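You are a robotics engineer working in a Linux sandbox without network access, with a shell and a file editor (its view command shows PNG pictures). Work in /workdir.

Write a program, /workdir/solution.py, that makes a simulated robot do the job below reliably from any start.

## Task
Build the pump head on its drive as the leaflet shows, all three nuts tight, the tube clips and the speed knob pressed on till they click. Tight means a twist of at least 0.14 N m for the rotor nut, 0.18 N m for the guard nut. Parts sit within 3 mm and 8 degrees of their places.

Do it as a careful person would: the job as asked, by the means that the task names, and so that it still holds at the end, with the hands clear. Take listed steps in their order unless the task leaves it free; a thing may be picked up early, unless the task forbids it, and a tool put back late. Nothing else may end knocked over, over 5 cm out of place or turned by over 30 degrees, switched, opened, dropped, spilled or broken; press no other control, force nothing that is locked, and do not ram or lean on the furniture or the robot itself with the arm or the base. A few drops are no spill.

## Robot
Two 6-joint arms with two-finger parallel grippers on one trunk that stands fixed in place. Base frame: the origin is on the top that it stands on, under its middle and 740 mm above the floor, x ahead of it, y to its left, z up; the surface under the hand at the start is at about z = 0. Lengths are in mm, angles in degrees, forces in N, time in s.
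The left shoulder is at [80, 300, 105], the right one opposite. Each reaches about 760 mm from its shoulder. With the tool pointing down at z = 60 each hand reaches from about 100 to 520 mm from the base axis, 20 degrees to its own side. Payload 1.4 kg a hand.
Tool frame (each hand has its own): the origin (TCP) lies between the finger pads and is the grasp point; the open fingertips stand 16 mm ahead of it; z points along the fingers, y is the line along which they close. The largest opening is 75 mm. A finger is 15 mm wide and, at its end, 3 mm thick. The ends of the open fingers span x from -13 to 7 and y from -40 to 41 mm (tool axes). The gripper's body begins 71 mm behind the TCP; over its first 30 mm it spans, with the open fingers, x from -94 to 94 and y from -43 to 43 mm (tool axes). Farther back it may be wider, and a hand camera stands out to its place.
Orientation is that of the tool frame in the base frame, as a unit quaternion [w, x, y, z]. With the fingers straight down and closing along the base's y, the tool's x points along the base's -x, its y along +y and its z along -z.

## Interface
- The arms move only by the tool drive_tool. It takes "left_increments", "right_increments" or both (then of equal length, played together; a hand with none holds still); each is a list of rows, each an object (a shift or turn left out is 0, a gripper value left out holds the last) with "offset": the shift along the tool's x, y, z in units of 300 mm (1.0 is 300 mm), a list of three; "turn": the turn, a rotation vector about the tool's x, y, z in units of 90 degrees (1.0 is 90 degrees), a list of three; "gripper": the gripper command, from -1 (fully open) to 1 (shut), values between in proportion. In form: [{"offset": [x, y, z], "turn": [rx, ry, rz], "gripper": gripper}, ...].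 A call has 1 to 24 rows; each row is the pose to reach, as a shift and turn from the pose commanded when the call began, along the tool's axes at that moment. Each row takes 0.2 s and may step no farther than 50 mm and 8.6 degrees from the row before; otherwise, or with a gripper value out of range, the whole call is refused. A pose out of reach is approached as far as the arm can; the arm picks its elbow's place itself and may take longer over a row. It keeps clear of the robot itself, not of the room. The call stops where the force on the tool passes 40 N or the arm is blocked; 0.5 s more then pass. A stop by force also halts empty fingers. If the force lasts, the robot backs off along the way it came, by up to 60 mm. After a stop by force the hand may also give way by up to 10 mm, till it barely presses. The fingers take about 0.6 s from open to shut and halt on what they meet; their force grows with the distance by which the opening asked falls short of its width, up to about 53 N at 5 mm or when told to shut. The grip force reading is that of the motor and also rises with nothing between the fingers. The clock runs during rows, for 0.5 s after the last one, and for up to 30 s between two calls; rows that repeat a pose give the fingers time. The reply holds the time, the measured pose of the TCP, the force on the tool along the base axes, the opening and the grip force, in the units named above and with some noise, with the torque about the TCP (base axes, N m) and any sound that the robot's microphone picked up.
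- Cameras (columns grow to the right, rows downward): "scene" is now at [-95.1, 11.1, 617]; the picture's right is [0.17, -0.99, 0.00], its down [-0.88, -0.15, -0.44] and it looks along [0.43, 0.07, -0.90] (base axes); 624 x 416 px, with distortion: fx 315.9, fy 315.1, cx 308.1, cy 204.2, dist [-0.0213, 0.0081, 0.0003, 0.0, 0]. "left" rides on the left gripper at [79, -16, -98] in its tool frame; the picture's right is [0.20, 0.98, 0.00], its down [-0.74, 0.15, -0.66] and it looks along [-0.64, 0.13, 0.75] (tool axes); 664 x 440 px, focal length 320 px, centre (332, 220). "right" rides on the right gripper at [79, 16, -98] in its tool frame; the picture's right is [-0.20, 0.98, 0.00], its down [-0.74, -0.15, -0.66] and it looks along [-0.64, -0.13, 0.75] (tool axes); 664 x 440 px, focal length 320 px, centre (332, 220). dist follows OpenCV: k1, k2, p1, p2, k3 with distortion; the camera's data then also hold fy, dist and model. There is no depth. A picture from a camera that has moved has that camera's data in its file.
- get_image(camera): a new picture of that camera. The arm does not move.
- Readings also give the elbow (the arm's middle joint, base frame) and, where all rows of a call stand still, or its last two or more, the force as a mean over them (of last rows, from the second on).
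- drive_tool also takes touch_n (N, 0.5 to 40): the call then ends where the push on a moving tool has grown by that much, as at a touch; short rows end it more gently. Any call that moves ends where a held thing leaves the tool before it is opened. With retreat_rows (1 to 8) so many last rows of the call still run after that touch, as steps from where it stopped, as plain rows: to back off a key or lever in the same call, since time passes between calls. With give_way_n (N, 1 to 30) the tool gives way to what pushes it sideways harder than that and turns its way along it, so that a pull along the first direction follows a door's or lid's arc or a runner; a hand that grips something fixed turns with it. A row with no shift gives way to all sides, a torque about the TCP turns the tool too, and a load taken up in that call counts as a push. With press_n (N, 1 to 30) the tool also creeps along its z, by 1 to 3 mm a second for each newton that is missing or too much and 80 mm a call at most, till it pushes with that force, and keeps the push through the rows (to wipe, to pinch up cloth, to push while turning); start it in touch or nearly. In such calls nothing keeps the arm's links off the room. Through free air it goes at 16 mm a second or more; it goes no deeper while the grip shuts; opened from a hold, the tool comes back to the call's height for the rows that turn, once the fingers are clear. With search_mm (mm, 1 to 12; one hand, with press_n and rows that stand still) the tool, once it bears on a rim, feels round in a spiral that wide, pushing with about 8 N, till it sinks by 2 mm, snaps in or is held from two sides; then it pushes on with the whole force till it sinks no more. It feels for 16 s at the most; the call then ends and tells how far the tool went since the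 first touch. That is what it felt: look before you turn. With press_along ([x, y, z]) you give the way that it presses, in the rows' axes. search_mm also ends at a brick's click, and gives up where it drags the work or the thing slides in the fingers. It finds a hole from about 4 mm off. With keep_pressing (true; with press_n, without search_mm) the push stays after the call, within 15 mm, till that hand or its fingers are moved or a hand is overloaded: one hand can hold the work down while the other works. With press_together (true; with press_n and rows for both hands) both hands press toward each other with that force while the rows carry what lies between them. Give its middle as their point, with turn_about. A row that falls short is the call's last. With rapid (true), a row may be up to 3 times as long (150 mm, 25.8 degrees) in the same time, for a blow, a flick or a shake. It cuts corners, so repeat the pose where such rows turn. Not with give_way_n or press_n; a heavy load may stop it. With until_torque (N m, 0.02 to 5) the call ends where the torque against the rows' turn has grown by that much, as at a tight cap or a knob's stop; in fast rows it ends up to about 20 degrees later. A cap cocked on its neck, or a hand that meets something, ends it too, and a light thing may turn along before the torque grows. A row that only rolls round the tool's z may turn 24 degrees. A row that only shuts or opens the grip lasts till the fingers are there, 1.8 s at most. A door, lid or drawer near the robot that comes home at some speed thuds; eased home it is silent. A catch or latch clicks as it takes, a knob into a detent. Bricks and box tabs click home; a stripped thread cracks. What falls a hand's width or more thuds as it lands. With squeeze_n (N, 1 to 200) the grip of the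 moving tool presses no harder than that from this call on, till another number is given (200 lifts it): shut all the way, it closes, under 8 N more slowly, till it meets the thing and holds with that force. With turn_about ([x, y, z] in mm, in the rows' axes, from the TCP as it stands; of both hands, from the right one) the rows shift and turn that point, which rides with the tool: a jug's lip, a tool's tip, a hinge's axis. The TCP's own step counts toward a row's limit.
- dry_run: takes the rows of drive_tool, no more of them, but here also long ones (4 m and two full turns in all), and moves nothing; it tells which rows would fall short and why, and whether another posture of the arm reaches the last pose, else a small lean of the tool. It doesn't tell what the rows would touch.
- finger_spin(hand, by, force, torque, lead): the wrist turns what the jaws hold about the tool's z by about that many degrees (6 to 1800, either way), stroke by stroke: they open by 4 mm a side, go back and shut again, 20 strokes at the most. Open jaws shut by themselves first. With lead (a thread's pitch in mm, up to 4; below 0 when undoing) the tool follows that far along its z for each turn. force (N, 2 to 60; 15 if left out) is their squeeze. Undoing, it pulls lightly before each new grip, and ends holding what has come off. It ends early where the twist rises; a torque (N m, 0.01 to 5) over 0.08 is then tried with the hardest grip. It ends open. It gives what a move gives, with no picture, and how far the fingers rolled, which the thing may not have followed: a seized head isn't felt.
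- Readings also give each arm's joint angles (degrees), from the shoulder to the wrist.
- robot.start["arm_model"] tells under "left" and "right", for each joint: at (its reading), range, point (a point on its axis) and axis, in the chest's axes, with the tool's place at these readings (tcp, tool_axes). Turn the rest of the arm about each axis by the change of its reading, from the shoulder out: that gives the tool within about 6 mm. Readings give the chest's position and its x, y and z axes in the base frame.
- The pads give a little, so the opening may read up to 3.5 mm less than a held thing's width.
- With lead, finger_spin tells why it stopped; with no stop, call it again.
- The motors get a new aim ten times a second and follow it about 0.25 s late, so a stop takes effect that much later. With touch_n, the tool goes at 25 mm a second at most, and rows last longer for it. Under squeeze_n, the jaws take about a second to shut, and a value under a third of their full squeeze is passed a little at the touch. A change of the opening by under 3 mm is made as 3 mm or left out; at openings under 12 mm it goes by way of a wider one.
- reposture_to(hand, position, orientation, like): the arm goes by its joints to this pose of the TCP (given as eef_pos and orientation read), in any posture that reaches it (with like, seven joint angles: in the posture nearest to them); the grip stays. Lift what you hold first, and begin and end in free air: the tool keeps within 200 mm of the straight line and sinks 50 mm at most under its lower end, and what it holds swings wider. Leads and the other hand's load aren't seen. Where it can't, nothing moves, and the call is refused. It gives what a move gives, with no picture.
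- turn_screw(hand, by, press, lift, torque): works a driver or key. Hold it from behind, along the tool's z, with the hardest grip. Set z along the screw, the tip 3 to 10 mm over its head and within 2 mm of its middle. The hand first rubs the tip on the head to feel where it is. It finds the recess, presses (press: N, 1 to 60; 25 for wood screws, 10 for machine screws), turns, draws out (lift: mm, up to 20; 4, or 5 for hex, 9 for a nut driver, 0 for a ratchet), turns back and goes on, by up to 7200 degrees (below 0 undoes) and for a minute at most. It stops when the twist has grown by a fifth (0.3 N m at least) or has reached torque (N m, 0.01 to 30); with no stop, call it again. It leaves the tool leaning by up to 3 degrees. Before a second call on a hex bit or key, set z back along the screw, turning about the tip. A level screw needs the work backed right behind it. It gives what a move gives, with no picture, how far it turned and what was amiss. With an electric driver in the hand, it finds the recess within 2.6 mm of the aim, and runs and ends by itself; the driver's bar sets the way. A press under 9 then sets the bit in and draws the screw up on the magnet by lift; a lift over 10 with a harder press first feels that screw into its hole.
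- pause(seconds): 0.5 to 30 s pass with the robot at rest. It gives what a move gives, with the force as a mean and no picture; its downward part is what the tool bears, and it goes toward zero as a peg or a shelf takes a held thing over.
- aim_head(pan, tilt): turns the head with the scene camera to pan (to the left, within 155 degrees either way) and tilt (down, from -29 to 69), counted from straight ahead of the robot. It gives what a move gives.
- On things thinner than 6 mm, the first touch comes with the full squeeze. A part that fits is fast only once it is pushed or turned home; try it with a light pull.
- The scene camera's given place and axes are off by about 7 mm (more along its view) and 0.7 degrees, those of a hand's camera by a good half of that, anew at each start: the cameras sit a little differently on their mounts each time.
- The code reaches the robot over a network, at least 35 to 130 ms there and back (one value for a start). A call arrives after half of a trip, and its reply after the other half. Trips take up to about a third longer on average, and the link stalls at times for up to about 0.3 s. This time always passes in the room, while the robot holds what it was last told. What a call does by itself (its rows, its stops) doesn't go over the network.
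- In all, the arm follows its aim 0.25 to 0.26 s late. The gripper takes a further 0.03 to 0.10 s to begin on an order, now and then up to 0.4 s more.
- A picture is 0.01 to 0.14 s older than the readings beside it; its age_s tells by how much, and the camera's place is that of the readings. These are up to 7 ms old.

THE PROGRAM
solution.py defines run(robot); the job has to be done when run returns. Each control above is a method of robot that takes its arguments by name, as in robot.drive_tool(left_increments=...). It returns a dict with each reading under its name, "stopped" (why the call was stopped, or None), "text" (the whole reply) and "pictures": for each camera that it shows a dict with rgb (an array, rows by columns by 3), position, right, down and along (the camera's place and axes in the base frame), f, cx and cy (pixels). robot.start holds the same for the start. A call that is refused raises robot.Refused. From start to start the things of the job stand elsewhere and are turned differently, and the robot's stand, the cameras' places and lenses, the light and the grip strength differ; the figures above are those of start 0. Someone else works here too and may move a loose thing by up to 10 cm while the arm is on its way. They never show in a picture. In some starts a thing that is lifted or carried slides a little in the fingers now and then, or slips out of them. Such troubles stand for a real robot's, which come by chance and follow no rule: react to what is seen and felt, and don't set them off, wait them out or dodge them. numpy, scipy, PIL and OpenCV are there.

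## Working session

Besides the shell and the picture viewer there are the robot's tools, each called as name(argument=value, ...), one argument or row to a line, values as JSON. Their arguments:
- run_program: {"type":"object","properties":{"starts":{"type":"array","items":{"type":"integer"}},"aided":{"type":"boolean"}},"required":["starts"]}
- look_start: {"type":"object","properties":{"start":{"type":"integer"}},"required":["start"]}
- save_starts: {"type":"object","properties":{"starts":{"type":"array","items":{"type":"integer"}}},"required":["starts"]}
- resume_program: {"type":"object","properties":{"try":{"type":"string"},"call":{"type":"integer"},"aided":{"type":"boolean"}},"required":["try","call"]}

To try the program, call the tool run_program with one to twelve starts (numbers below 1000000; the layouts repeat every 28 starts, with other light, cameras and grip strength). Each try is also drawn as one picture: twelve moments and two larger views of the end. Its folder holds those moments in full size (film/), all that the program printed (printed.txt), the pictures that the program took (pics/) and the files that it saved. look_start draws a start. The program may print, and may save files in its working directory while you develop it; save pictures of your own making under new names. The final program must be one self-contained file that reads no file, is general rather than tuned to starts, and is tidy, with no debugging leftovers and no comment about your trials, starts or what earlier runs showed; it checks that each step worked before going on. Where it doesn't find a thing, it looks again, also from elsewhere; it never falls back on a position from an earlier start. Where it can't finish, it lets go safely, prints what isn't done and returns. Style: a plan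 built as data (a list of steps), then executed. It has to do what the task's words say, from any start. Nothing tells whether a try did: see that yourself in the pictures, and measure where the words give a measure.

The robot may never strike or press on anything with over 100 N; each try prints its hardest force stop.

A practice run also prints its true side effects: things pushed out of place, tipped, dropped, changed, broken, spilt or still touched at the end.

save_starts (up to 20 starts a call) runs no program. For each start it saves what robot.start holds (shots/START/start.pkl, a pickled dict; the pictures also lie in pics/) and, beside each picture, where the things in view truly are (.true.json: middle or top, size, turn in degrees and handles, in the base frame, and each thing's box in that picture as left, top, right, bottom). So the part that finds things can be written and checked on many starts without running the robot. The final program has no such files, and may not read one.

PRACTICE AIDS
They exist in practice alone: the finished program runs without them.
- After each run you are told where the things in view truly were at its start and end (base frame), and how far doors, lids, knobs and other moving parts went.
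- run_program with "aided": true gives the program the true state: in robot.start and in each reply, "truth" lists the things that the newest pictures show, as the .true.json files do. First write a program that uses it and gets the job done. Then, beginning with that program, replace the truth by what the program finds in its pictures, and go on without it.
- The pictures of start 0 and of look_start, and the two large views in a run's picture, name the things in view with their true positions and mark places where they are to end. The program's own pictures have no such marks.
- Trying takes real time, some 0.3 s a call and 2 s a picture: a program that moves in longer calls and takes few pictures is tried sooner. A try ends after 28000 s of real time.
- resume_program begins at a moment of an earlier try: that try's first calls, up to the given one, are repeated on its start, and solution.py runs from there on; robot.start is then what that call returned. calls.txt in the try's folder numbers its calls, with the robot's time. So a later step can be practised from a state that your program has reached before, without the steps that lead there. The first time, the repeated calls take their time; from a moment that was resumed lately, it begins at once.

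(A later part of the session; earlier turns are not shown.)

```bash
cd /workdir && cat src/h_bench.py
```

```text
# ---------------------------------------------------------------- the bench as the program knows it

Shot = namedtuple("Shot", "picture camera arm")
Reading = namedtuple("Reading", "merit thing match guess pose")
GOOD_MATCH, FAINT_MATCH = 0.42, 0.24
LEAD_WORTH = 0.13
CLEAR_OUTLINE, FAINT_OUTLINE = 0.6, 0.33
SLACK_LOOSE, SLACK_HELD = (3, 3, 0.5, 1, 1, 5), (3, 0.3, 3, 1, 8, 1)
SLACK_FIXTURE, SLACK_MOUNTED = (2, 2, 0.1, 0.05, 0.05, 0.8), (1, 1, 0.1, 0.1, 0.1, 5)
SLACK_SLIPPED, SLACK_TWISTED = (6, 0.5, 6, 1, 15, 1), (6, 1.5, 6, 4, 15, 4)
View = namedtuple("View", "farther slant cost")
VIEWS = (View(1, 0.2, 0), View(1.45, 0.2, 3), View(1, 0.48, 3), View(1.45, 0.48, 5), View(1.9, 0.2, 6), View(1.9, 0.48, 8))
FIXTURES = ("drive", "leaflet", "board", "rack")
TOPS = {"drive": (112, 70, DECK), "board": (68, 92, BOARD_TOP), "guard": (78, 28, GUARD_HEIGHT)}
BEHIND_LEAFLET = Shape().block(290, 0, 200, 2400, 0, 900).block(0, 780, 1400, 400, 0, 90)
BEYOND_RACK = Shape().block(0, -270, 400, 420, 0, 100).block(-260, -280, 200, 420, 0, 30)
WINDOW_SILL = Shape().block(70, 0, 140, 2400, 145, 210)


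def parked(arm):
    return np.array([50.0 * SIDE[arm.hand], -45, 32, -27, 0, 0])


class Bench:
    """The arms and the things, and the looks that keep their estimates true."""

    def __init__(self, robot, parts):
        self.link, self.filter = Link(robot), Filter()
        self.arms = [Arm(self.link, self.filter, hand) for hand in SIDE]
        self.head_mount = self.filter.add([6, 6, 10, 0.6, 0.6, 0.6])
        self.things = [Thing(self.filter, name, KINDS[kind]) for name, kind in [*zip(FIXTURES, FIXTURES), *parts]]
        self.drive, self.leaflet, self.board, self.rack = self.things[:4]
        self.refuted, self.stand = [], None

    def named(self, name):
        return next(thing for thing in self.things if thing.name == name)

    def placed(self, but=()):
        return [thing for thing in self.things if thing.known and thing not in but]

    def other(self, arm):
        return self.arms[1 - self.arms.index(arm)]

    def surroundings(self):
        """The wall with its sill and the neighbours' apparatus, placed by the leaflet and the rack."""
        if not self.leaflet.known:
            return []
        leaflet = self.leaflet.pose
        if not self.rack.known:
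            return [(BEHIND_LEAFLET, leaflet), (WINDOW_SILL, leaflet @ shift(145, 0, 0))]
        rack = max(self.rack.pose @ rot_z([90, -90]), key=lambda pose: pose[:3, 0] @ leaflet[:3, 0])
        return [(BEHIND_LEAFLET, leaflet), (BEYOND_RACK, rack), (WINDOW_SILL, rack @ shift(275, 0, 0))]

    def bodies(self, but=()):
        """Shapes and poses of all that stands on the bench and around it."""
        bodies = [(thing.shape, thing.pose) for thing in self.placed(but)] + self.surroundings()
        return bodies + ([(GUARD_STAND, self.stand)] if self.stand is not None else [])

    def space(self, arm, but=(), alone=False):
        """What an arm has to keep clear of; alone, the other arm counts as parked."""
        other = self.other(arm)
        balls = np.concatenate(other.balls(parked(other) if alone else other.joints, OPEN))
        return Space(arm, self.bodies([arm.held, *but]), balls[balls[:, 3] > 7])

    # ---- pictures

    def shoot(self, arm=None):
        """A picture of an arm's camera or of the head's."""
        if arm:
            return Shot(arm.picture(), arm.camera, arm)
        picture = self.link.picture("scene")
        return Shot(picture, lambda: Estimate.exact(picture.given_pose) @ self.filter.twist(self.head_mount), None)

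    def blockers(self, shot, shape, pose, but=()):
        """The solids that may hide a shape from a camera, in the camera's frame."""
        eye, solids = shot.camera().pose, [np.zeros((0, FACES, 4))]
        target = apply(inv(eye) @ pose, shape.centre)
        bodies = [(gripper_shape(round(arm.opening, 1)), arm.pose) for arm in self.arms]
        bodies += [(thing.shape, thing.pose) for thing in self.placed(but) if thing.seen_close or not thing.small]
        for body, place in bodies:
            centre = apply(inv(eye) @ place, body.centre)
            nearest = unit(target) * np.clip(centre @ unit(target), 0, norm(target))
            if norm(centre - nearest) < body.radius + shape.radius:
                solids.append(moved_solids(body.solids, inv(eye) @ place))
        return np.concatenate(solids)

    def top_view(self, shot):
        bodies = [(ROBOT, np.eye(4))] + ([(gripper_shape(round(shot.arm.opening, 1)), shot.arm.pose)] if shot.arm else [])
        balls = [group for arm in self.arms for group in arm.balls(arm.joints, arm.opening)[arm is shot.arm:]]
        return TopView(shot.picture, shot.camera().pose, hulls_of(bodies), np.concatenate(balls), hulls_of(self.bodies()))

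    def see_fingers(self, shot):
        arm = shot.arm
        shape, expected = gripper_shape(round(arm.opening, 1)), arm.lens().inverse()
        floor = match_floor(expected.pose, (0, 0, 0), shape.radius)
        found = shot.picture.match(shape, [(expected.pose, self.filter.spread(expected) + floor)], [])
        if found and found[0][0].quality > 0.6:
            self.filter.take_match(lambda: arm.lens().inverse(), found[0][0], 6 * floor)

    def take_match(self, shot, thing, match):
        doubt = 1 if shot.arm and thing not in self.things[1:4] else 16
        self.filter.take_match(lambda: shot.camera().inverse() @ thing.locate(), match,
                               doubt * match_floor(match.pose, thing.shape.centre, thing.shape.radius))

    def slacks(self, thing):
        """By how much a thing may have moved unseen, the likelier first."""
        if thing.parent in self.arms:
            return SLACK_HELD, SLACK_SLIPPED if thing.small else SLACK_TWISTED
        return (SLACK_MOUNTED if thing.parent else SLACK_FIXTURE if thing.name in FIXTURES else SLACK_LOOSE,)

    def nearest_match(self, shot, thing, slack=None, widening=1):
        """The best match near where a thing is expected, or None if too little of it is in sight."""
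        shape, expected = thing.shape, shot.camera().inverse() @ thing.locate()
        blockers = self.blockers(shot, shape, thing.pose, [thing])
        outline = shot.picture.outline(shape, expected.pose, blockers)
        if outline.weights.sum() < 22 or outline.share < 0.15:
            return None
        cov = widening * (self.filter.spread(expected) + match_floor(expected.pose, shape.centre, shape.radius))
        if slack:
            cov = cov + spread_in(thing.within_parent().pose, shape.centre, slack)
        found = shot.picture.match(shape, [(expected.pose, cov)], blockers, 2 * widening)
        return found[0][0] if found else None

    def see(self, shot, thing, slacks=None):
        """Matches a thing near where it is expected. True if it is there, False if not, None if out of sight."""
        best, moved = self.nearest_match(shot, thing), None
        if not best:
            return None
        for slack, widening in [(slack, 1) for slack in slacks or self.slacks(thing)] + [(None, 4)] * (thing is self.drive):
            match = self.nearest_match(shot, thing, slack, widening)
            if match and match.quality > best.quality + 0.06:
                best, moved = match, slack
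            if best.quality > 0.62:
                break
        if best.quality < GOOD_MATCH + (0.1 if thing is self.drive and shot.arm else 0.05 * bool(moved)):
            excused = best.share < 0.3 or not moved and thing.name not in FIXTURES
            return None if best.quality > FAINT_MATCH and excused else False
        if moved:
            thing.loosen(moved)
        self.take_match(shot, thing, best)
        return True

    def see_twice(self, shots, thing):
        """Matches a held thing in both hands' pictures, so that a slip counts only if the two agree on it."""
        before, outcomes = self.filter.copy(), []
        for slack, order in [(None, shots), *itertools.product(self.slacks(thing), (shots, shots[::-1]))]:
            self.filter.restore(before)
            if slack:
                thing.loosen(slack)
            qualities = []
            for shot in order:
                match = self.nearest_match(shot, thing)
                qualities.append(match.quality if match else FAINT_MATCH)
                if qualities[-1] > GOOD_MATCH:
                    self.take_match(shot, thing, match)
            outcomes.append((np.mean(qualities) - 0.04 * bool(slack), self.filter.copy()))
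        note("   twice", thing.name, np.array([outcome[0] for outcome in outcomes]))
        quality, state = max(outcomes, key=lambda outcome: outcome[0])
        self.filter.restore(state)
        return bool(quality > FAINT_MATCH)

    def see_fixtures(self, shot, but=()):
        for thing in self.placed([*but, *self.things[len(FIXTURES):]]):
            self.see(shot, thing)

    def see_all(self, shots, things):
        """Matches the things in this order. One is missing if a picture should show it and none does."""
        seen = {}
        for thing in dict.fromkeys(things):
            verdicts = [self.see(shot, thing) for shot in shots if thing.known]
            seen[thing] = any(verdicts) or (False if False in verdicts else None)
        if seen.get(self.drive) is False:
            raise DriveMoved("the drive has moved")
        return seen

    def look(self, arm, things):
        return self.see_all([self.shoot(arm)], things)

    def best_guess(self, shot, thing, guesses, keep, but=()):
        """The best match out of guessed poses with their sigmas, and the guess that led to it."""
        camera, leads = shot.camera(), {}
        for pose, sigmas in guesses:
            expected = camera.inverse() @ Estimate.exact(pose)
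            leads[id(expected.pose)] = (expected.pose, self.filter.spread(expected) + spread_in(pose, thing.shape.centre, sigmas),
                                        pose, sigmas)
        blockers = self.blockers(shot, thing.shape, guesses[0][0], [thing, *self.riders(thing), *but])
        found = shot.picture.match(thing.shape, [lead[:2] for lead in leads.values()], blockers, keep)
        return (found[0][0], leads[id(found[0][1])][2:]) if found else (None, None)

    def adopt(self, shot, thing, match, guess):
        thing.put(*guess)
        self.take_match(shot, thing, match)
        thing.hand_to(None)
        if thing.name == "guard" and thing.pose[2, 3] > GUARD_REST / 2:
            self.stand = thing.pose

    def riders(self, thing):
        return [other for other in self.things if thing in (other.parent, getattr(other.parent, "parent", None))]

    def footings(self, thing, point, eye, rise):
        """The places at which a thing may stand if its centre, so high over its foot, lies on a line of sight."""
        def under(height):
            return eye + (point - eye) * (height + rise - eye[2]) / (point - eye)[2] - rise * UP

        def outside(support, place):
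            return (np.abs(apply(inv(support.pose), place)[:2]) - TOPS[support.name][:2]).max()

        if thing.name == "guard":
            return [under(GUARD_REST), under(0)]
        supports = [support for support in self.placed() if support.name in TOPS]
        tops = [(support, under(support.pose[2, 3] + TOPS[support.name][2])) for support in supports]
        places = [place for support, place in tops if outside(support, place) < 10]
        covered = any(outside(support, under(0)) < -10 for support in supports if support.name in FIXTURES)
        return places if places and covered else [under(0), *places]

    def guesses(self, thing, point, eye, reach):
        """Poses with sigmas in which a thing might rest on the line of sight from an eye to a point."""
        step, guesses = float(np.clip(900 / thing.shape.radius, 10, 30)), []
        for rest in thing.kind.rests:
            stand = resting(thing.shape, rest.turn)
            tilting = 8 if rest.cost is None and rest.period == 360 else 1.5
            sigmas = (reach, reach, 0.3 * tilting, tilting, tilting, 0.4 * step if rest.period else 0.01)
            for place in self.footings(thing, point, eye, apply(stand, thing.shape.centre)[2]):
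                guesses += [(shift(*place) @ rot_z(yaw) @ stand, sigmas) for yaw in np.arange(0, max(rest.period, 1), step)]
        return guesses

    def lookalikes(self, thing):
        return [other for other in self.things
                if other is thing or other.small and thing.small and other.kind.colour == thing.kind.colour]

    def readings_of(self, shot, thing, reach):
        """What may lie near a thing's place: a match for each loose kind of like colour, the likeliest first."""
        loose = sorted((other for other in self.lookalikes(thing) if not other.parent),
                       key=lambda other: (other is thing, not other.seen_close))
        readings = []
        for other in {id(other.kind): other for other in loose}.values():
            guesses = self.guesses(other, thing.centre, thing.seen_from, reach)
            guesses += [(thing.pose, (reach / 2, reach / 2, 2, 3, 3, 5))] * (other is thing and thing.seen_close)
            match, guess = self.best_guess(shot, other, guesses, 10, [thing])
            if match:
                pose = shot.camera().pose @ match.pose
                readings.append(Reading(shot.picture.merit(other.shape, match) + 0.05 * (pose[2, 2] > 0.9), other, match, guess, pose))
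        return sorted(readings, key=lambda reading: -reading.merit)

    def verdict(self, shot, thing, readings):
        """Whether the likeliest reading is to be believed; None if another look has to tell."""
        _, found, match, _, pose = readings[0]
        if match.quality < GOOD_MATCH + 0.05:
            return False
        if match.share < 0.5 or shot.picture.hole_agreement(found.shape, match.pose) < (found.name == "knob"):
            return None
        if match.weakest < FAINT_OUTLINE:
            return False
        if not thing.small:
            return True
        if not self.top_view(shot).shows_colour(found.kind, match.pose):
            return False
        eye, centre = shot.camera().pose[:3, 3], apply(pose, found.shape.centre)
        others = [other for other in self.lookalikes(thing) if other.known and other is not thing]
        if any(other.parent and beside_ray(other.centre, eye, centre) < 9 for other in others):
            return None
        if found is not thing and found.seen_close:
            if any(other.seen_close and norm(other.centre - centre) < 20 for other in others):
                return False
            for other in others:
                other.seen_close = bool(other.parent)
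        rivalled = any(readings[0].merit - rival.merit < 0.05 for rival in readings[1:])
        return found.sighted_again(eye, pose) or match.weakest > CLEAR_OUTLINE and not rivalled or None

    def identify(self, shot, thing, reach):
        """Finds from close by how a thing rests near where it is thought to be. None if that is still unclear.

        Where another thing of its colour turns out to lie there, the two change places.
        """
        readings = self.readings_of(shot, thing, reach)
        verdict = self.verdict(shot, thing, readings) if readings else None
        if not verdict:
            return verdict
        _, found, match, guess, _ = readings[0]
        if found is not thing:
            thing.forget()
            if found.known:
                self.suspect(thing, found.centre, found.seen_from)
        self.adopt(shot, found, match, guess)
        found.seen_close, found.seen_from = True, shot.camera().pose[:3, 3]
        for other in self.placed([found]):
            if found.small and other.small and not other.parent and norm(other.centre - found.centre) < 14:
                other.forget()
        return found is thing or None

    # ---- searching

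    @staticmethod
    def suspect(thing, point, eye):
        thing.put(shift(*(point - thing.shape.centre)), (6, 6, 5, 1, 1, 1))
        thing.seen_from = eye

    def refute(self, thing):
        if not thing.seen_close:
            self.refuted.append((thing.kind.colour, thing.small, thing.centre))
        thing.forget()

    def refutations(self, thing, point):
        return sum((thing.kind.colour, thing.small) == (colour, small) and norm((point - spot)[:2]) < 25
                   for colour, small, spot in self.refuted)

    def leads(self, view, thing):
        """Groups of guesses, each for one place where a large thing might stand."""
        kind, flat = thing.kind, (0.02, 0.02, 0.02) if thing.name in FIXTURES else (0.5, 1, 1)
        if thing.name == "rotor":
            return [[(shift(*point) @ rot_z(yaw), (7, 7, *flat, 6)) for yaw in np.arange(0, 90, 15)] for point in view.blots(kind, 10)]
        turns = rot_z([0, 180] if thing is self.drive else [0])
        return [[(pose @ turn, (6, 6, *flat, 250 / kind.shape.radius)) for turn in turns]
                for pose in view.sweep(kind, GUARD_REST if thing.name == "guard" else 0, 10 if thing is self.rack else 5)]

    def may_stand(self, thing, pose):
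        """The leaflet faces the robot, the rack stands well to its right, and nothing is where it was looked for in vain."""
        if thing is self.leaflet and inv(pose)[0, 3] > -250:
            return False
        if thing is self.rack and not (self.leaflet.known and (inv(self.leaflet.pose) @ pose)[1, 3] < -250):
            return False
        return not self.refutations(thing, apply(pose, thing.shape.centre))

    def find_large(self, shot, view, thing):
        kind, options = thing.kind, []
        for guesses in self.leads(view, thing):
            match, guess = self.best_guess(shot, thing, guesses, 3)
            if match and match.share > 0.4 and self.may_stand(thing, guess[0]):
                colour = view.colour_share(kind, view.eye @ match.pose)
                options.append((match.quality * min(0.3 + 2 * colour, 1), match, guess))
        if options and max(option[0] for option in options) > (0.52 if thing is self.rack else 0.36):
            self.adopt(shot, thing, *max(options, key=lambda option: option[0])[1:])
            thing.seen_from = view.eye[:3, 3]

    def find_small(self, shot, view, things, level, ground, region):
        """Places things of one colour at the likeliest spots on a level. Each vain hunt makes fainter leads count."""
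        kind, eye, leads = things[0].kind, view.eye[:3, 3], []
        least = LEAD_WORTH / (1 + max(thing.vain_hunts for thing in things))
        for score, point in view.spots(kind.colour, len(things) + 6, level + 15, ground, region):
            match = self.best_guess(shot, things[0], self.guesses(things[0], point, eye, 4), 3)[0] if score > least / 2 else None
            if match:
                centre = apply(view.eye @ match.pose, kind.shape.centre)
                if beside_ray(centre, eye, point) > 9:
                    centre = point + (point - eye) * 6 / (eye - point)[2]
                outlined = np.exp(6 * (max(match.weakest, 0.3 * (kind.colour in VIVID)) - 0.45)) * match.share ** 2
                leads.append((score * outlined * 0.25 ** self.refutations(things[0], centre), centre))
        for worth, point in sorted(leads, key=lambda lead: -lead[0]):
            taken = any(norm(other.centre - point) < 17 for other in self.placed() if other.small)
            thing = next((thing for thing in things if not thing.known), None)
            if thing and worth > least and not taken:
                self.suspect(thing, point, eye)

    def search(self, shot):
        """Places the things whose places aren't known, as far as a picture shows them. Gives the cells that it shows."""
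        view = self.top_view(shot)
        for name in (*FIXTURES, "guard", "track", "plate", "rotor"):
            if self.named(name).anchor is None:
                view.cover(hulls_of(self.bodies()))
                self.find_large(shot, view, self.named(name))
        guard, levels = self.named("guard"), [(0, "bench", True)]
        if self.drive.known:
            levels.append((DECK, "cream", np.all(np.abs(apply(inv(self.drive.pose), GRID)[..., :2]) < TOPS["drive"][:2], axis=-1)))
        for level, ground, region in levels:
            for colour in ("white", *VIVID, "black"):
                missing = [thing for thing in self.things if thing.small and thing.anchor is None and thing.kind.colour == colour]
                if missing:
                    bodies = self.bodies([self.board] + [guard] * (colour != "brass" and not guard.parent))
                    view.cover([hull for hull in hulls_of(bodies) if hull[:, 2].max() > level + 2], level + 15)
                    self.find_small(shot, view, missing, level, ground, region)
        view.cover(hulls_of(self.bodies([self.board])))
        return cv2.erode(np.uint8(view.in_sight(12)), np.ones((5, 5))).astype(bool)

    def survey(self):
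        """Searches the bench with the head's camera, afresh for all that no hand's camera has seen or that has gone."""
        for arm in self.arms:
            self.park(arm)
        shot = self.shoot()
        for thing in self.placed():
            if not thing.parent and (self.see(shot, thing) is False if thing.name in FIXTURES else not thing.seen_close):
                thing.forget()
        return self.search(shot)

    def first_chances(self, thing, seen):
        """How likely each cell in the arms' reach is to hold a thing that the head's camera has not found."""
        cells = GRID[::3, ::3] + 12 * UP
        room = self.space(self.arms[0], [self.board]).clearance(np.concatenate([cells, 0 * cells[..., :1]], axis=-1)[:, :, None])
        reach = np.min([norm(cells - arm_base(hand), axis=-1) for hand in SIDE], axis=0)
        free = ((room > 8) & (reach < 680) & (cells[..., 0] > 40)).repeat(3, 0).repeat(3, 1)[:len(GRID), :GRID.shape[1]]
        from_middle = norm(GRID - (self.drive.centre if self.drive.known else (300, 0, 0)), axis=-1)
        chances = free * np.where(seen, 0.08, 1) * np.exp(-from_middle / 150)
        if thing.lost_at is not None:
            chances += np.where(free, 0.6, 0.1) * np.exp(-(norm((GRID - thing.lost_at)[..., :2], axis=-1) / 110) ** 2)
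        return chances

    def hunt(self, thing):
        """Finds a thing, if need be by looking with the hands' cameras at one likely place after another."""
        seen = self.survey()
        if thing.chances is None and not thing.known:
            thing.chances = self.first_chances(thing, seen)
        for _ in range(12):
            if thing.known:
                return
            cell = peaks(disc_mean(thing.chances, 45) * np.sqrt(thing.chances), 0, 1)[0]
            away = norm(GRID - GRID[cell], axis=-1)
            points = GRID[(thing.chances > 0.3 * thing.chances[cell]) & (away < 90)]
            try:
                seen = (away < 25) | self.search(self.shoot(self.go_to_view(points[::len(points) // 30 + 1] + 12 * UP, 240, [])))
            except Setback:
                seen = away < 70
            if not thing.known:
                thing.chances[seen] *= 0.03
        if not thing.known:
            self.refuted.clear()
            thing.vain_hunts += 1
            raise Setback(f"the {thing.name} is nowhere to be seen")

    # ---- going places

    def travel(self, arm, joints, opening=None):
        """Brings an arm to joint angles on a free way, after parking the other one unless that holds something."""
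        other = self.other(arm)
        if not other.held and np.abs(other.joints - parked(other)).max() > 10 and np.abs(joints - parked(arm)).max() > 10:
            self.park(other)
        if opening is not None and opening < arm.opening - 5:
            arm.grip(opening)
        if np.abs(joints - arm.aim).max() < 0.5 and opening is None:
            return
        load = body_balls(arm.held) if arm.held else None
        for _ in range(4):
            way = self.space(arm).route(joints, max(arm.opening, opening or 0), load)
            if arm.admits(arm.rows_through(way)):
                return arm.move(way, opening)
        raise Setback("the robot does not let the arm go that way")

    def park(self, arm):
        """Gets an empty hand out of the way, if it can."""
        with suppress(Setback):
            self.travel(arm, parked(arm))

    def viewpoints(self, arm, points, distance, view, earlier, but):
        """Joint angles from which an arm's camera sees points well and not as before, with their costs."""
        middle, other = points.mean(axis=0), self.other(arm)
        bearings, tilts = np.meshgrid(np.arange(0, 360, 15), (-15, 0, 15, 30, 45, 60))
        cameras = pointing(bearings.ravel(), tilts.ravel()) @ arm.lens().pose
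        sights = cameras[:, :3, :3] @ unit(np.array([0, -view.slant, 1]))
        cameras[:, :3, 3] = middle - sights * distance * view.farther
        joints = arm.solve(cameras @ inv(arm.lens().pose))
        room = self.space(arm, alone=not other.held).room(joints, OPEN, body_balls(arm.held) if arm.held else None)
        costs = (view.cost + np.abs(angle_between(sights, -UP) - 35) / 12 + np.abs(joints - arm.joints).max(axis=1) / 60
                 + np.maximum(20 - joint_room(joints), 0) / 8 + np.maximum(25 - room, 0) / 6)
        for sight in earlier:
            costs += 8 * np.exp(-angle_between(sights, sight) / 20)
        bodies = [(thing.shape, thing.pose) for thing in self.placed(but)] + [(ROBOT, np.eye(4))]
        if other.held:
            costs += 14 * (sights @ unit(middle - other.camera().pose[:3, 3])) ** 2
            bodies.append((gripper_shape(round(other.opening, 1)), other.pose))
        solids = np.concatenate([moved_solids(shape.solids, pose) for shape, pose in bodies])

        def unseen(camera):
            _, down, depth = apply(inv(camera), points).T
            return np.mean(hidden(camera[:3, 3], points, solids) | (np.abs(down) > 0.66 * depth))

        return [(costs[i] + 20 * unseen(cameras[i]), arm, joints[i], sights[i])
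                for i in np.flatnonzero((room > 10) & (joint_room(joints) > 4))]

    def go_to_view(self, points, distance, earlier, arms=None, but=()):
        """Brings a camera to a new view of points, and notes its line of sight among the earlier ones."""
        options, untried = [], list(VIEWS)
        for _ in range(6):
            while untried and not (options and options[0][0] < untried[0].cost + 3):
                view = untried.pop(0)
                options += [option for arm in arms or self.arms for option in self.viewpoints(arm, points, distance, view, earlier, but)]
                options.sort(key=lambda option: option[0])
            if not options:
                break
            _, arm, joints, sight = options.pop(0)
            try:
                self.travel(arm, joints, None if arm.held else OPEN)
            except Setback:
                options = [option for option in options if option[1] is not arm or np.abs(option[2] - joints).max() > 15]
                continue
            earlier.append(sight)
            return arm
        raise Setback("no good view is in reach")

    def view(self, thing, distance, earlier, arms=None):
        """A picture of a thing from a new side."""
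        return self.shoot(self.go_to_view(thing.outposts, distance, earlier, arms, [thing]))
```

```bash
cd /workdir && sed -n 1,330p src/k_skills.py
```

```text
# ---------------------------------------------------------------- taking and putting

Seat = namedtuple("Seat", "parent pose entry")


def seat_pose(seat, height=0.0):
    return raised(seat.parent.pose @ seat.pose, height)


def seat_site(seat):
    return Site(seat_pose(seat), (3, 8, seat.entry / 2 + 8, seat.entry + 17), (3, 1.5), 0, 0)


def height_over(thing, seat):
    return thing.pose[2, 3] - seat_pose(seat)[2, 3]


def get_bearings(bench):
    """Finds what stands on the bench, and learns each arm's errors by looking at the drive from several sides."""
    for thing in bench.placed():
        if not thing.parent:
            thing.distrust()
    for arm in bench.arms:
        arm.doubt()
        if not bench.drive.known and not np.allclose(arm.joints, parked(arm), atol=10):
            bench.see_fingers(bench.shoot(arm))
            arm.move([np.r_[arm.aim[0], parked(arm)[1:]], parked(arm)], OPEN)
    bench.link.call("aim_head", pan=0, tilt=55)
    bench.link.call("pause", seconds=1)
    bench.hunt(bench.drive)
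    for arm in bench.arms:
        earlier, middle = [], apply(bench.drive.pose, [(-10, 0, DECK + 5)])
        for distance in (280, 240, 200, 220):
            shot = bench.shoot(bench.go_to_view(middle, distance, earlier, [arm], [bench.drive]))
            if not bench.see(shot, bench.drive):
                raise DriveMoved("the drive is not where it was seen")
            bench.see_fingers(shot)
            bench.see_fixtures(shot, [bench.drive])
    bench.survey()


def inspect(bench, thing):
    """Looks at a loose thing from close by until it is clear how it lies, and at what lies around it."""
    earlier, doubts = [], 0
    for _ in range(18):
        if not thing.known:
            bench.hunt(thing)
            earlier, doubts = [], 0
        try:
            shot = bench.view(thing, 150 + 1.2 * thing.shape.radius, earlier)
        except Setback:
            bench.refute(thing)
            continue
        bench.see_fixtures(shot)
        verdict = bench.identify(shot, thing, 6 + 2.5 * doubts)
        if verdict:
            for other in bench.things[len(FIXTURES):]:
                if other.known and not other.seen_close and norm(other.centre - thing.centre) < 130:
                    bench.identify(shot, other, 6)
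            return
        doubts += 1 if verdict is None else 2
        if doubts >= 5 and thing.known:
            bench.refute(thing)
    raise Setback(f"the {thing.name} was not found")


def close_in(bench, arm, aim, things, over, tolerance):
    """Brings a hand down on the pose that aim() gives, after looks at the things from just over it."""
    if not arm.admits(arm.line_rows(aim(), 10)):
        raise Setback("the robot does not let the arm go that way")
    for attempt in range(3):
        arm.settle(raised(aim(), over), tolerance=tolerance if attempt else 2.5, tries=3)
        for thing, seen in bench.look(arm, things).items():
            if seen is False:
                raise Setback(f"the {thing.name} has moved")
        if norm((arm.pose - aim())[:2, 3]) < 2.5 * tolerance:
            break
    goal = aim()
    if norm((arm.pose - goal)[:2, 3]) > tolerance:
        arm.settle(raised(goal, over), tolerance=0.7 * tolerance, tries=3)
    arm.slide(goal, 6)
    beyond = 0.0
    while arm.pose[2, 3] - goal[2, 3] > 0.8 and beyond < 6:
        beyond += min(arm.pose[2, 3] - goal[2, 3], 3)
        arm.slide(raised(goal, -beyond), 3)
        if arm.reading("force")[2] > 3:
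            break
    note("closed in", to_twist(inv(goal) @ arm.pose), arm.reading("force"))
    if arm.pose[2, 3] - goal[2, 3] > 3:
        raise Setback(f"the fingers came down on something near the {things[-1].name}")
    return goal


def take(bench, thing, leg):
    """Grasps a thing, lifts it and makes sure how it sits in the fingers."""
    arm, grasp = leg.arm, thing.kind.grasps[leg.grasp]
    thing.relabel(leg.take.turn)
    goal, opening = skewed(thing, leg.skew) @ grasp.pose, min(grasp.width + 2 * leg.take.gap, OPEN)
    thing.shunned.append((arm, goal))
    over = np.clip(apply(thing.pose, thing.shape.corners)[:, 2].max() + 5 - apply(goal, (0, 0, 14))[2], 12, 30)
    bench.travel(arm, arm.solve(raised(goal, LIFT[-1])), opening)
    goal = close_in(bench, arm, lambda: skewed(thing, leg.skew) @ grasp.pose, [thing], over, 0.6 + leg.take.gap / 7)
    arm.grip(0, thing.kind.squeeze)
    jammed = leg.skew and 0.8 < arm.opening - grasp.width < opening - grasp.width - 1
    if leg.skew:
        thing.put(skewed(thing, leg.skew * (0.3 if jammed else 1)), (1.5, 1.5, 0.5, 1, 1, abs(leg.skew) / 3))
    thing.hand_to(arm)
    arm.held, arm.grasp, arm.taken_at = thing, grasp._replace(width=arm.opening) if jammed else grasp, goal
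    if not holds(arm):
        let_go(arm, None, leg.take.gap)
        thing.distrust()
        raise Setback(f"the fingers have not closed on the {thing.name}")
    thing.loosen((0.6, 4, 0.6, 3, 1, 3), grasp.point)
    if not leg.skew:
        thing.pin(inv(grasp.pose), (50, 0.3, 50, 0.7, 50, 0.7), grasp.point)
    arm.rise(LIFT[-1])
    check_hold(bench, arm)


def holds(arm):
    return -4.5 < arm.opening - arm.grasp.width < 2.5


def check_hold(bench, arm, things=(), watcher=None):
    """Looks how the held thing sits in the fingers, and at other things; a watching hand's camera helps."""
    if watcher:
        shots = [bench.shoot(arm), bench.shoot(watcher)]
        seen = {**bench.see_all(shots, things), arm.held: bench.see_twice(shots, arm.held)}
    else:
        seen = bench.look(arm, [arm.held, *things])
    if not holds(arm) or seen[arm.held] is False:
        raise Setback(f"the {arm.held.name} has slipped")
    for thing in things:
        if seen[thing] is False:
            raise Setback(f"the {thing.name} has moved")


def let_go(arm, parent, gap_=3):
    arm.held.hand_to(parent)
    arm.held = None
    arm.grip(min(max(arm.grasp.width, arm.opening) + 2 * gap_, OPEN))
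    arm.rise(LIFT[-1])


def carrying(arm, pose):
    """The tool's pose that puts the held thing at a pose."""
    return pose @ inv(arm.held.within_parent().pose)


def set_down(bench, arm, goal, floor, gap_):
    """Puts the held thing on a surface with the hand over a pose, and lets it find its rest."""
    thing = arm.held
    lowest = apply(goal @ thing.within_parent().pose, thing.shape.corners)[:, 2].min()
    goal = raised(goal, max(floor - lowest, floor + 1 - apply(goal, LOWEST[2:, :3])[:, 2].min()))
    bench.travel(arm, arm.solve(raised(goal, LIFT[-1])))
    arm.settle(raised(goal, 12), tolerance=1.5, tries=2)
    arm.slide(raised(goal, -1), 4)
    note("set down", to_twist(inv(goal) @ arm.pose), arm.reading("force"))
    let_go(arm, None, gap_)
    thing.loosen((4, 4, 1, 3, 3, 5))
    thing.set_loose()


def rest_goal(leg):
    """The tool's pose that puts the held thing on a resting site, leaning if the hand can't tilt far enough."""
    rest = leg.site.pose @ leg.put.turn
    goal = carrying(leg.arm, rest)
    pivot = apply(inv(goal) @ rest, leg.arm.grasp.point)
    return goal @ shift(*pivot) @ rot_y(-leg.put.lean) @ shift(*-pivot)


def fetch(bench, thing, seat):
    """Gets a thing into a hand with a grasp that reaches its seat."""
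    for _ in range(6):
        inspect(bench, thing)
        end = seat_site(seat)
        leg = next_leg(bench, thing, end)
        if leg is None:
            drag_free(bench, thing)
            continue
        note("leg", leg.arm.hand, thing.kind.grasps[leg.grasp][1:], leg.skew, leg.take.gap, leg.put.lean, leg.site.pose[:3, 3])
        take(bench, thing, leg)
        if leg.site is end and np.isfinite(present_hold(bench.space(leg.arm, alone=True), end).cost):
            return leg.arm
        if leg.site is end or joint_room(leg.arm.solve(raised(rest_goal(leg), np.array(LIFT)))).min() < 1.5:
            leg = unloading(bench, leg.arm)
        set_down(bench, leg.arm, rest_goal(leg), 0, leg.put.gap)
    raise Setback(f"no grasp brings the {thing.name} to its seat")


def put_back(bench, arm):
    """Puts the held thing back where it was taken or, failing that, on a free place."""
    corners = arm.held.shape.corners
    bench.park(bench.other(arm))
    arm.rise(70)
    with suppress(Setback):
        set_down(bench, arm, arm.taken_at, apply(arm.taken_at @ inv(arm.grasp.pose), corners)[:, 2].min(), 5)
    if arm.held:
        leg = unloading(bench, arm)
        set_down(bench, arm, rest_goal(leg), 0, leg.put.gap)


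def lay_down(arm):
    """Lowers the held thing straight down onto whatever is there, and lets go."""
    rows = arm.solve(raised(arm.pose, -np.arange(0, arm.pose[2, 3], 5)))
    arm.play_rows(rows[:max(np.cumprod(joint_room(rows) > 0).sum(), 1)], touch_n=8)
    let_go(arm, None)


def free_hands(bench):
    """Gets the hands empty and clear after a setback."""
    for arm in sorted(bench.arms, key=lambda arm: bool(arm.held)):
        if arm.held:
            arm.grip(0, arm.held.kind.squeeze)
        if arm.held and arm.opening < 1.5:
            arm.lose()
        if arm.held:
            put_back(bench, arm)
        elif not np.allclose(arm.joints, parked(arm), atol=10):
            if arm.reading("finger_force") > 3 and arm.opening > 1.5:
                arm.grip(min(arm.opening + 8, OPEN))
            arm.rise(30)


# ---------------------------------------------------------------- laying on

SEARCH = [(0, 0), (-1.2, 0), (0, 0), (1.2, 0), (-0.6, 1.0), (-0.6, -1.0), (-2.4, 0), (2.4, 0)]
SLACK_SEATED = (2, 2, 5, 4, 4, 5)


def post_watcher(bench, watcher, thing, seat, earlier):
    """Has the free hand look from the side at where the other brings a thing, as one camera can't tell its distance."""
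    try:
        bench.go_to_view(thing.outposts + (seat.entry + 4 - height_over(thing, seat)) * UP, 260, earlier, [watcher], [thing])
    except Setback:
        return None
    return watcher


def engage(bench, arm, seat):
    """Brings the held thing over its seat and a little way on. Gives the seat in the like turn that it has chosen."""
    thing = arm.held
    seat = seat._replace(pose=seat.pose @ present_hold(bench.space(arm, alone=True), seat_site(seat)).turn)
    watcher, earlier, beneath = None, [], [bench.drive, seat.parent]

    def hover(pose, tolerance):
        if bench.space(arm, alone=True).room(arm.solve(carrying(arm, pose)[None]), arm.opening)[0] < -3:
            raise Setback(f"the {thing.name} sits too badly in the fingers to reach its seat")
        arm.settle(carrying(arm, pose), thing.within_parent().pose[:3, 3], tolerance)
        check_hold(bench, arm, beneath, watcher)

    bench.travel(arm, arm.solve(carrying(arm, seat_pose(seat, seat.entry + 16))))
    for attempt, (ahead, aside) in enumerate(SEARCH):
        if attempt % 3 == (0 if thing.small else 1):
            watcher = post_watcher(bench, bench.other(arm), thing, seat, earlier) or watcher
        if attempt % 3 == 0:
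            hover(seat_pose(seat, seat.entry + 10), 1.5)
        offset = shift(*(-unit(arm.pose[:3, 0] * (1, 1, 0)) * ahead + unit(arm.pose[:3, 1] * (1, 1, 0)) * aside))
        for _ in range(4):
            hover(offset @ seat_pose(seat, seat.entry + 4), 0.45)
            miss = to_twist(inv(offset @ seat_pose(seat, seat.entry + 4)) @ thing.pose)
            note("miss", miss)
            if norm(miss[:2]) < 0.6 and norm(miss[3:]) < 1.2:
                break
        arm.slide(carrying(arm, offset @ seat_pose(seat, seat.entry - 8)), 3)
        for radius in (0, 2, 4):
            wiggle(arm, radius, 0)
            note("down", radius, to_twist(inv(seat_pose(seat, seat.entry)) @ thing.pose), arm.reading("force"))
            if height_over(thing, seat) < seat.entry - 4:
                bench.park(bench.other(arm))
                return seat
        arm.slide(carrying(arm, seat_pose(seat, seat.entry + 10)), 8)
    raise Setback(f"the {thing.name} did not go onto its seat")


def wiggle(arm, radius, twist):
    """Circles the command and twists it to and fro about the held thing's axis, keeping the push."""
    if radius:
        pivot, aim = shift(*arm.held.pose[:3, 3]), arm.frames(arm.aim)[6]
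        turns = np.radians(np.arange(1, 13) * 60)
        swell = np.minimum(np.arange(1, 13) / 2, 1) * np.minimum(np.arange(11, -1, -1) / 4, 1)
        circling = shift(radius * swell * np.cos(turns), radius * swell * np.sin(turns), 0)
        rows = arm.solve(circling @ pivot @ rot_z(twist * swell * np.sin(turns * 0.75)) @ inv(pivot) @ aim)
        if joint_room(rows).min() > 0:
            arm.play_rows(rows)


def sink(arm, seat, rest):
    """Lowers a thing that has gone onto its seat, down to the height at which it comes to rest or as far as it goes."""
    thing, stuck = arm.held, 0
    while stuck < 4:
        goal = max(height_over(thing, seat) - 15, rest - 3 - 2 * stuck)
        arm.slide(carrying(arm, seat_pose(seat, goal)), 5)
        note("sink", round(goal, 1), to_twist(inv(seat_pose(seat)) @ thing.pose), arm.reading("force"))
        if height_over(thing, seat) < rest + 2.2:
            return
        if height_over(thing, seat) > goal + 5:
            stuck += 1
            wiggle(arm, 1.5, 2.5 * stuck)
    arm.slide(arm.pose, 5)


def misfit(thing, seat):
    """How far a thing lies beside its seat and over it, and by how much it is turned from the nearest like turn."""
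    pose = inv(seat_pose(seat)) @ thing.pose
    turned = angle_between(pose[:3, 2] * np.sign(pose[2, 2]), UP) if len(thing.kind.turns) > 4 else gap(thing.kind.turns, pose)[1].min()
    centre = apply(pose, thing.shape.centre) - thing.shape.centre
    return norm(centre[:2]), centre[2], turned


def confirm(bench, arm, thing, seat, highest):
    """Makes sure by sight that a thing sits on its seat, no higher than given; if not, it counts as loose again."""
    earlier = []
    for attempt in range(3):
        shot = bench.view(thing, 170, earlier, [arm]) if attempt else bench.shoot(arm)
        for beneath in dict.fromkeys([bench.drive, seat.parent]):
            bench.see(shot, beneath)
        if bench.see(shot, thing, [SLACK_SEATED]):
            aside, over, turned = misfit(thing, seat)
            note("misfit", thing.name, np.array([aside, over, turned]))
            if aside < 2.3 and -2.5 < over < highest and turned < 6:
                return
    thing.set_loose()
    raise Setback(f"the {thing.name} does not sit on its seat")


def lay_on(bench, thing, seat, rest):
    """Fetches a thing and lays it on its seat, on which it comes to rest at a height."""
```

```bash
cd /workdir && sed -n 331,560p src/k_skills.py
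```

```text
    arm = fetch(bench, thing, seat)
    seat = engage(bench, arm, seat)
    sink(arm, seat, rest)
    drop = max(height_over(thing, seat) - rest - 2, 0)
    let_go(arm, seat.parent)
    thing.loosen((1, 1, 2 + drop, 2, 2, 2))
    thing.pin(raised(seat.pose, rest), (0.25, 0.25, 1 + rest / 3 + drop, 0.4, 0.4, 3))
    confirm(bench, arm, thing, seat, rest + 2)
    if not rest:
        turned = heading((inv(seat.pose) @ thing.within_parent().pose)[:3, 0])
        thing.put(seat.pose @ rot_z(turned), (0.4, 0.4, 0.2, 0.2, 0.2, 1.5), seat.parent)


# ---------------------------------------------------------------- pressing and dragging

Press = namedtuple("Press", "cost arm bearing tilt")
PRESS_OPENING, PRESS_FORCES, DRAG_FORCE = 8.0, (8, 14, 19, 24, 29, 34), 4


def press_pose(thing, bearing, tilt):
    """The tool's pose with the lowest edges of the fingertips on the middle of a thing's top."""
    top = apply(thing.pose, thing.shape.corners)[:, 2].max()
    return shift(*thing.centre[:2], top) @ pointing(bearing, tilt) @ shift(-np.clip(0.5 * tilt, -6, 6), 0, -13.7)


def best_press(bench, thing, bearings, force, way=np.zeros(3)):
    """How the fingertips best press on a thing's top, where it lies and all along a way."""
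    options = []
    for arm, tilt in itertools.product(bench.arms, (0, -10, 10, 20, 30, 40, 50)):
        space, costs = bench.space(arm, [thing], alone=True), np.full(len(bearings), abs(tilt) / 8)
        for share in np.linspace(0, 1, int(norm(way) / 30) + 1):
            poses = shift(*share * way) @ press_pose(thing, bearings, tilt)
            pushing = arm.pushing(poses, force)
            wrist_give = norm(np.nan_to_num(pushing - arm.solve(poses))[:, 3:], axis=1)
            costs += posture_costs(arm, poses, (25,)) + crowding_costs(space, poses, (-3, 5, 25), PRESS_OPENING)
            costs += np.where(joint_room(pushing) > 2, wrist_give / 3, np.inf)
        options.append(Press(costs.min(), arm, bearings[costs.argmin()], tilt))
    return min(options, key=lambda press: press.cost)


def touch_top(bench, thing, press):
    """Sets the fingertips on a thing's top, and gives the tool's pose there."""
    note("press with", press.arm.hand, round(press.bearing), press.tilt, round(press.cost, 1))
    if not np.isfinite(press.cost):
        raise Setback(f"the hands have no room to press on the {thing.name}")
    bench.travel(press.arm, press.arm.solve(raised(press_pose(thing, press.bearing, press.tilt), 25)), PRESS_OPENING)
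    return close_in(bench, press.arm, lambda: press_pose(thing, press.bearing, press.tilt), [bench.drive, thing], 8, 0.8)


def drag_free(bench, thing):
    """Draws a thing that can't be grasped where it lies to a freer place, with the fingertips on its top."""
    options = [(best_press(bench, thing, np.arange(0, 360, 15), DRAG_FORCE, way), way) for way in ways_out(bench, thing)[:12]]
    options = [option for option in options if option[0].cost < 60]
    if not options:
        raise Setback(f"the {thing.name} can neither be grasped nor be drawn free")
    press, way = options[0]
    note("drag", way)
    goal, arm = touch_top(bench, thing, press), press.arm
    shares = np.r_[0, 0, 0, np.linspace(0, 1, int(norm(way) / 6)), 1]
    arm.play_rows(arm.pushing(shift(*np.outer(way, shares)) @ goal, DRAG_FORCE))
    arm.slide(raised(arm.pose, 6), 4)
    bench.suspect(thing, thing.centre + (arm.pose - goal)[:3, 3] * (1, 1, 0), arm.camera().pose[:3, 3])
    thing.distrust()
    arm.rise(20)


def press_home(bench, thing, seat):
    """Pushes on a thing's top with the fingertips, harder and harder, till it clicks."""
    across = (-30, -15, 0, 15, 30, 150, 165, 180, 195, 210) if "clip" in thing.name else range(0, 360, 15)
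    press = best_press(bench, thing, heading(thing.pose[:3, 1]) + np.array(across), PRESS_FORCES[-1])
    goal, arm = touch_top(bench, thing, press), press.arm
    for force in PRESS_FORCES:
        sunk = raised(goal, min(arm.pose[2, 3] - goal[2, 3], 0))
        free = arm.play_rows(np.linspace(arm.aim, arm.pushing(sunk, force), 5)[[1, 2, 3, 4, 4]])
        note("pressed", force, to_twist(shift(*-goal[:3, 3]) @ arm.pose @ inv(goal) @ shift(*goal[:3, 3])), arm.reading("force"), bench.link.sounds)
        if not free or clicked(bench):
            break
    arm.play_rows(np.linspace(arm.aim, arm.solve(raised(goal, 6)), 6)[1:])
    arm.rise(20)
    thing.loosen((0.3, 0.3, 2, 0.5, 0.5, 0.5))
    confirm(bench, arm, thing, seat, 2 if clicked(bench) else seat.entry)
    if not clicked(bench):
        raise Setback(f"the {thing.name} has not clicked")


def clicked(bench):
    return any("snap" in sound or "click" in sound for sound in bench.link.sounds)


# ---------------------------------------------------------------- screwing down

Sweep = namedtuple("Sweep", "arm tilt bearings")
PITCH, NUT_OPENING = 1.0, 40.0
LIGHT_GRIP, FIRM_GRIP, HARDEST_GRIP = 10, 25, 200
TIGHT_READING = 0.42


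def nut_grip(nut_pose, bearings, tilt):
    return shift(*apply(nut_pose, (0, 0, 11.5))) @ pointing(bearings, tilt) @ shift(0, 0, -8)


def best_sweep(bench, nut, seat):
    """The arm, the tilt and the bearings, in clockwise order, that turn a nut farthest in one stroke."""
    bearings, best = np.arange(350, -360, -10.0), (0, None)
    for arm in bench.arms:
        space = bench.space(arm, [nut], alone=True)
        for tilt in (0, 10, -10, 20, 30):
            joints = arm.solve(raised(nut_grip(seat_pose(seat), bearings, tilt), np.array([[0], [8], [32]])))
            fit = (joint_room(joints[:2]).min(axis=0) > 6) & (space.room(joints[0], NUT_OPENING + 2, far=6) > 2)
            for good, run in itertools.groupby(range(len(bearings)), fit.__getitem__):
                run = list(run)
                if good and joint_room(joints[2, run]).max() > 4:
                    best = max(best, (len(run) - abs(tilt) / 4, Sweep(arm, tilt, bearings[run])), key=lambda option: option[0])
    if best[0] < 3:
        raise Setback(f"the hands have no room to turn the {nut.name}")
    return best[1]


class Spanner:
    """A hand that turns a nut on its post, stroke by stroke."""

    def __init__(self, bench, nut, seat):
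        self.bench, self.nut, self.seat = bench, nut, seat
        self.arm, self.tilt, bearings = best_sweep(bench, nut, seat)
        self.first, self.last = bearings[0], bearings[-1]
        self.clear = bearings[joint_room(self.arm.solve(self.pose(bearings, 32))).clip(max=12).argmax()]
        note("sweep", self.arm.hand, self.tilt, self.first, self.last, self.clear)

    def pose(self, bearing, height):
        return raised(nut_grip(seat_pose(self.seat), bearing, self.tilt), height)

    @property
    def height(self):
        return height_over(self.nut, self.seat)

    @property
    def bearing(self):
        middle = (self.first + self.last) / 2
        return middle + wrap(heading(self.arm.pose[:3, 1]) - 90 - middle)

    def arrive(self):
        self.bench.travel(self.arm, self.arm.solve(self.pose(self.clear, 32)), NUT_OPENING)
        close_in(self.bench, self.arm, lambda: self.pose(self.clear, self.height), [self.bench.drive, self.nut], 14, 0.8)

    def swing(self, end, step, push=0.0, **options):
        """Turns the hand about the post to a bearing; with a push it follows the thread. Tells whether it got there."""
        start = self.bearing
        bearings = np.linspace(start, end, int(abs(end - start) / step) + 2)[1:]
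        heights = np.maximum(self.height + bool(push) * PITCH * (bearings - start) / 360, 0) - push
        return self.arm.play_rows(self.arm.solve(self.pose(bearings, heights)), rapid=True, **options)

    def take_grip(self, bearing, squeeze):
        if not self.swing(bearing, 15):
            raise Setback("the hand met something")
        self.arm.grip(0, squeeze)
        if not 20 < self.arm.opening < 30:
            raise Setback(f"the fingers have not closed on the {self.nut.name}")

    def release(self):
        """Lets go, and looks how far down the nut is."""
        self.arm.grip(NUT_OPENING)
        self.nut.loosen((0.1, 0.1, 0.6, 0.1, 0.1, 0.1))
        if self.bench.look(self.arm, [self.bench.drive, self.nut])[self.nut] is False:
            raise Setback(f"the {self.nut.name} is not where it was")
        note("height", round(self.height, 2))

    def stroke(self, start, end, squeeze):
        """Turns the nut from one bearing toward another, and gives the turn."""
        self.take_grip(start, squeeze)
        start = self.bearing
        self.swing(end, 15, 1.5, until_torque=0.25)
        turned = start - self.bearing
        note("stroke", round(turned), self.arm.reading("wrist_torque"), self.arm.reading("force"), self.arm.opening)
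        self.release()
        return turned

    def run_down(self):
        """Spins the nut till it is near its seat. If it doesn't follow the thread, it is backed off and gripped harder."""
        stroke_lead = PITCH * (self.first - self.last) / 360
        for squeeze in (LIGHT_GRIP, FIRM_GRIP, FIRM_GRIP):
            lowest, idle = self.height, 0
            while idle < 1.5 * PITCH / stroke_lead + 1:
                if self.height < stroke_lead + 0.3:
                    return
                self.stroke(self.first, self.last, squeeze)
                lowest, idle = (self.height, 0) if self.height < lowest - 0.5 * PITCH else (lowest, idle + 1)
            if self.height < 2:
                return
            self.stroke(self.last, self.first, FIRM_GRIP)
        raise Setback(f"the {self.nut.name} does not follow its thread")

    def creep(self):
        """Turns on in small steps while the nut resists. Tells whether the twist has shown it to be tight."""
        start = self.bearing
        for bearing in np.arange(start - 2, max(start - 40, self.last - 3), -2):
            self.arm.play_rows(self.arm.solve(self.pose(np.full(3, bearing), self.height)))
            twist = self.arm.reading("wrist_torque")[2]
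            note("creep", round(start - bearing), round(start - self.bearing, 1), twist)
            if twist >= TIGHT_READING:
                return True
        return False

    def tighten(self):
        """Turns the nut slowly with the hardest grip till it is tight."""
        for _ in range(int(1200 / (self.first - self.last)) + 3):
            self.take_grip(self.first, HARDEST_GRIP)
            tight = False
            while not tight and self.bearing > self.last + 4 and not self.swing(self.last, 6, 1.5, until_torque=0.15):
                tight = self.creep()
            self.release()
            if tight:
                return
        raise Setback(f"the {self.nut.name} has not come tight")

    def leave(self):
        self.swing(self.clear, 15)
        self.arm.rise(30)


def screw_down(bench, nut, seat):
    """Runs a nut down its thread and tightens it."""
    spanner = Spanner(bench, nut, seat)
    spanner.arrive()
    spanner.run_down()
    spanner.tighten()
    spanner.leave()
    if spanner.height > 1.5:
        raise Setback(f"the {nut.name} is tight before it has reached its seat")
```

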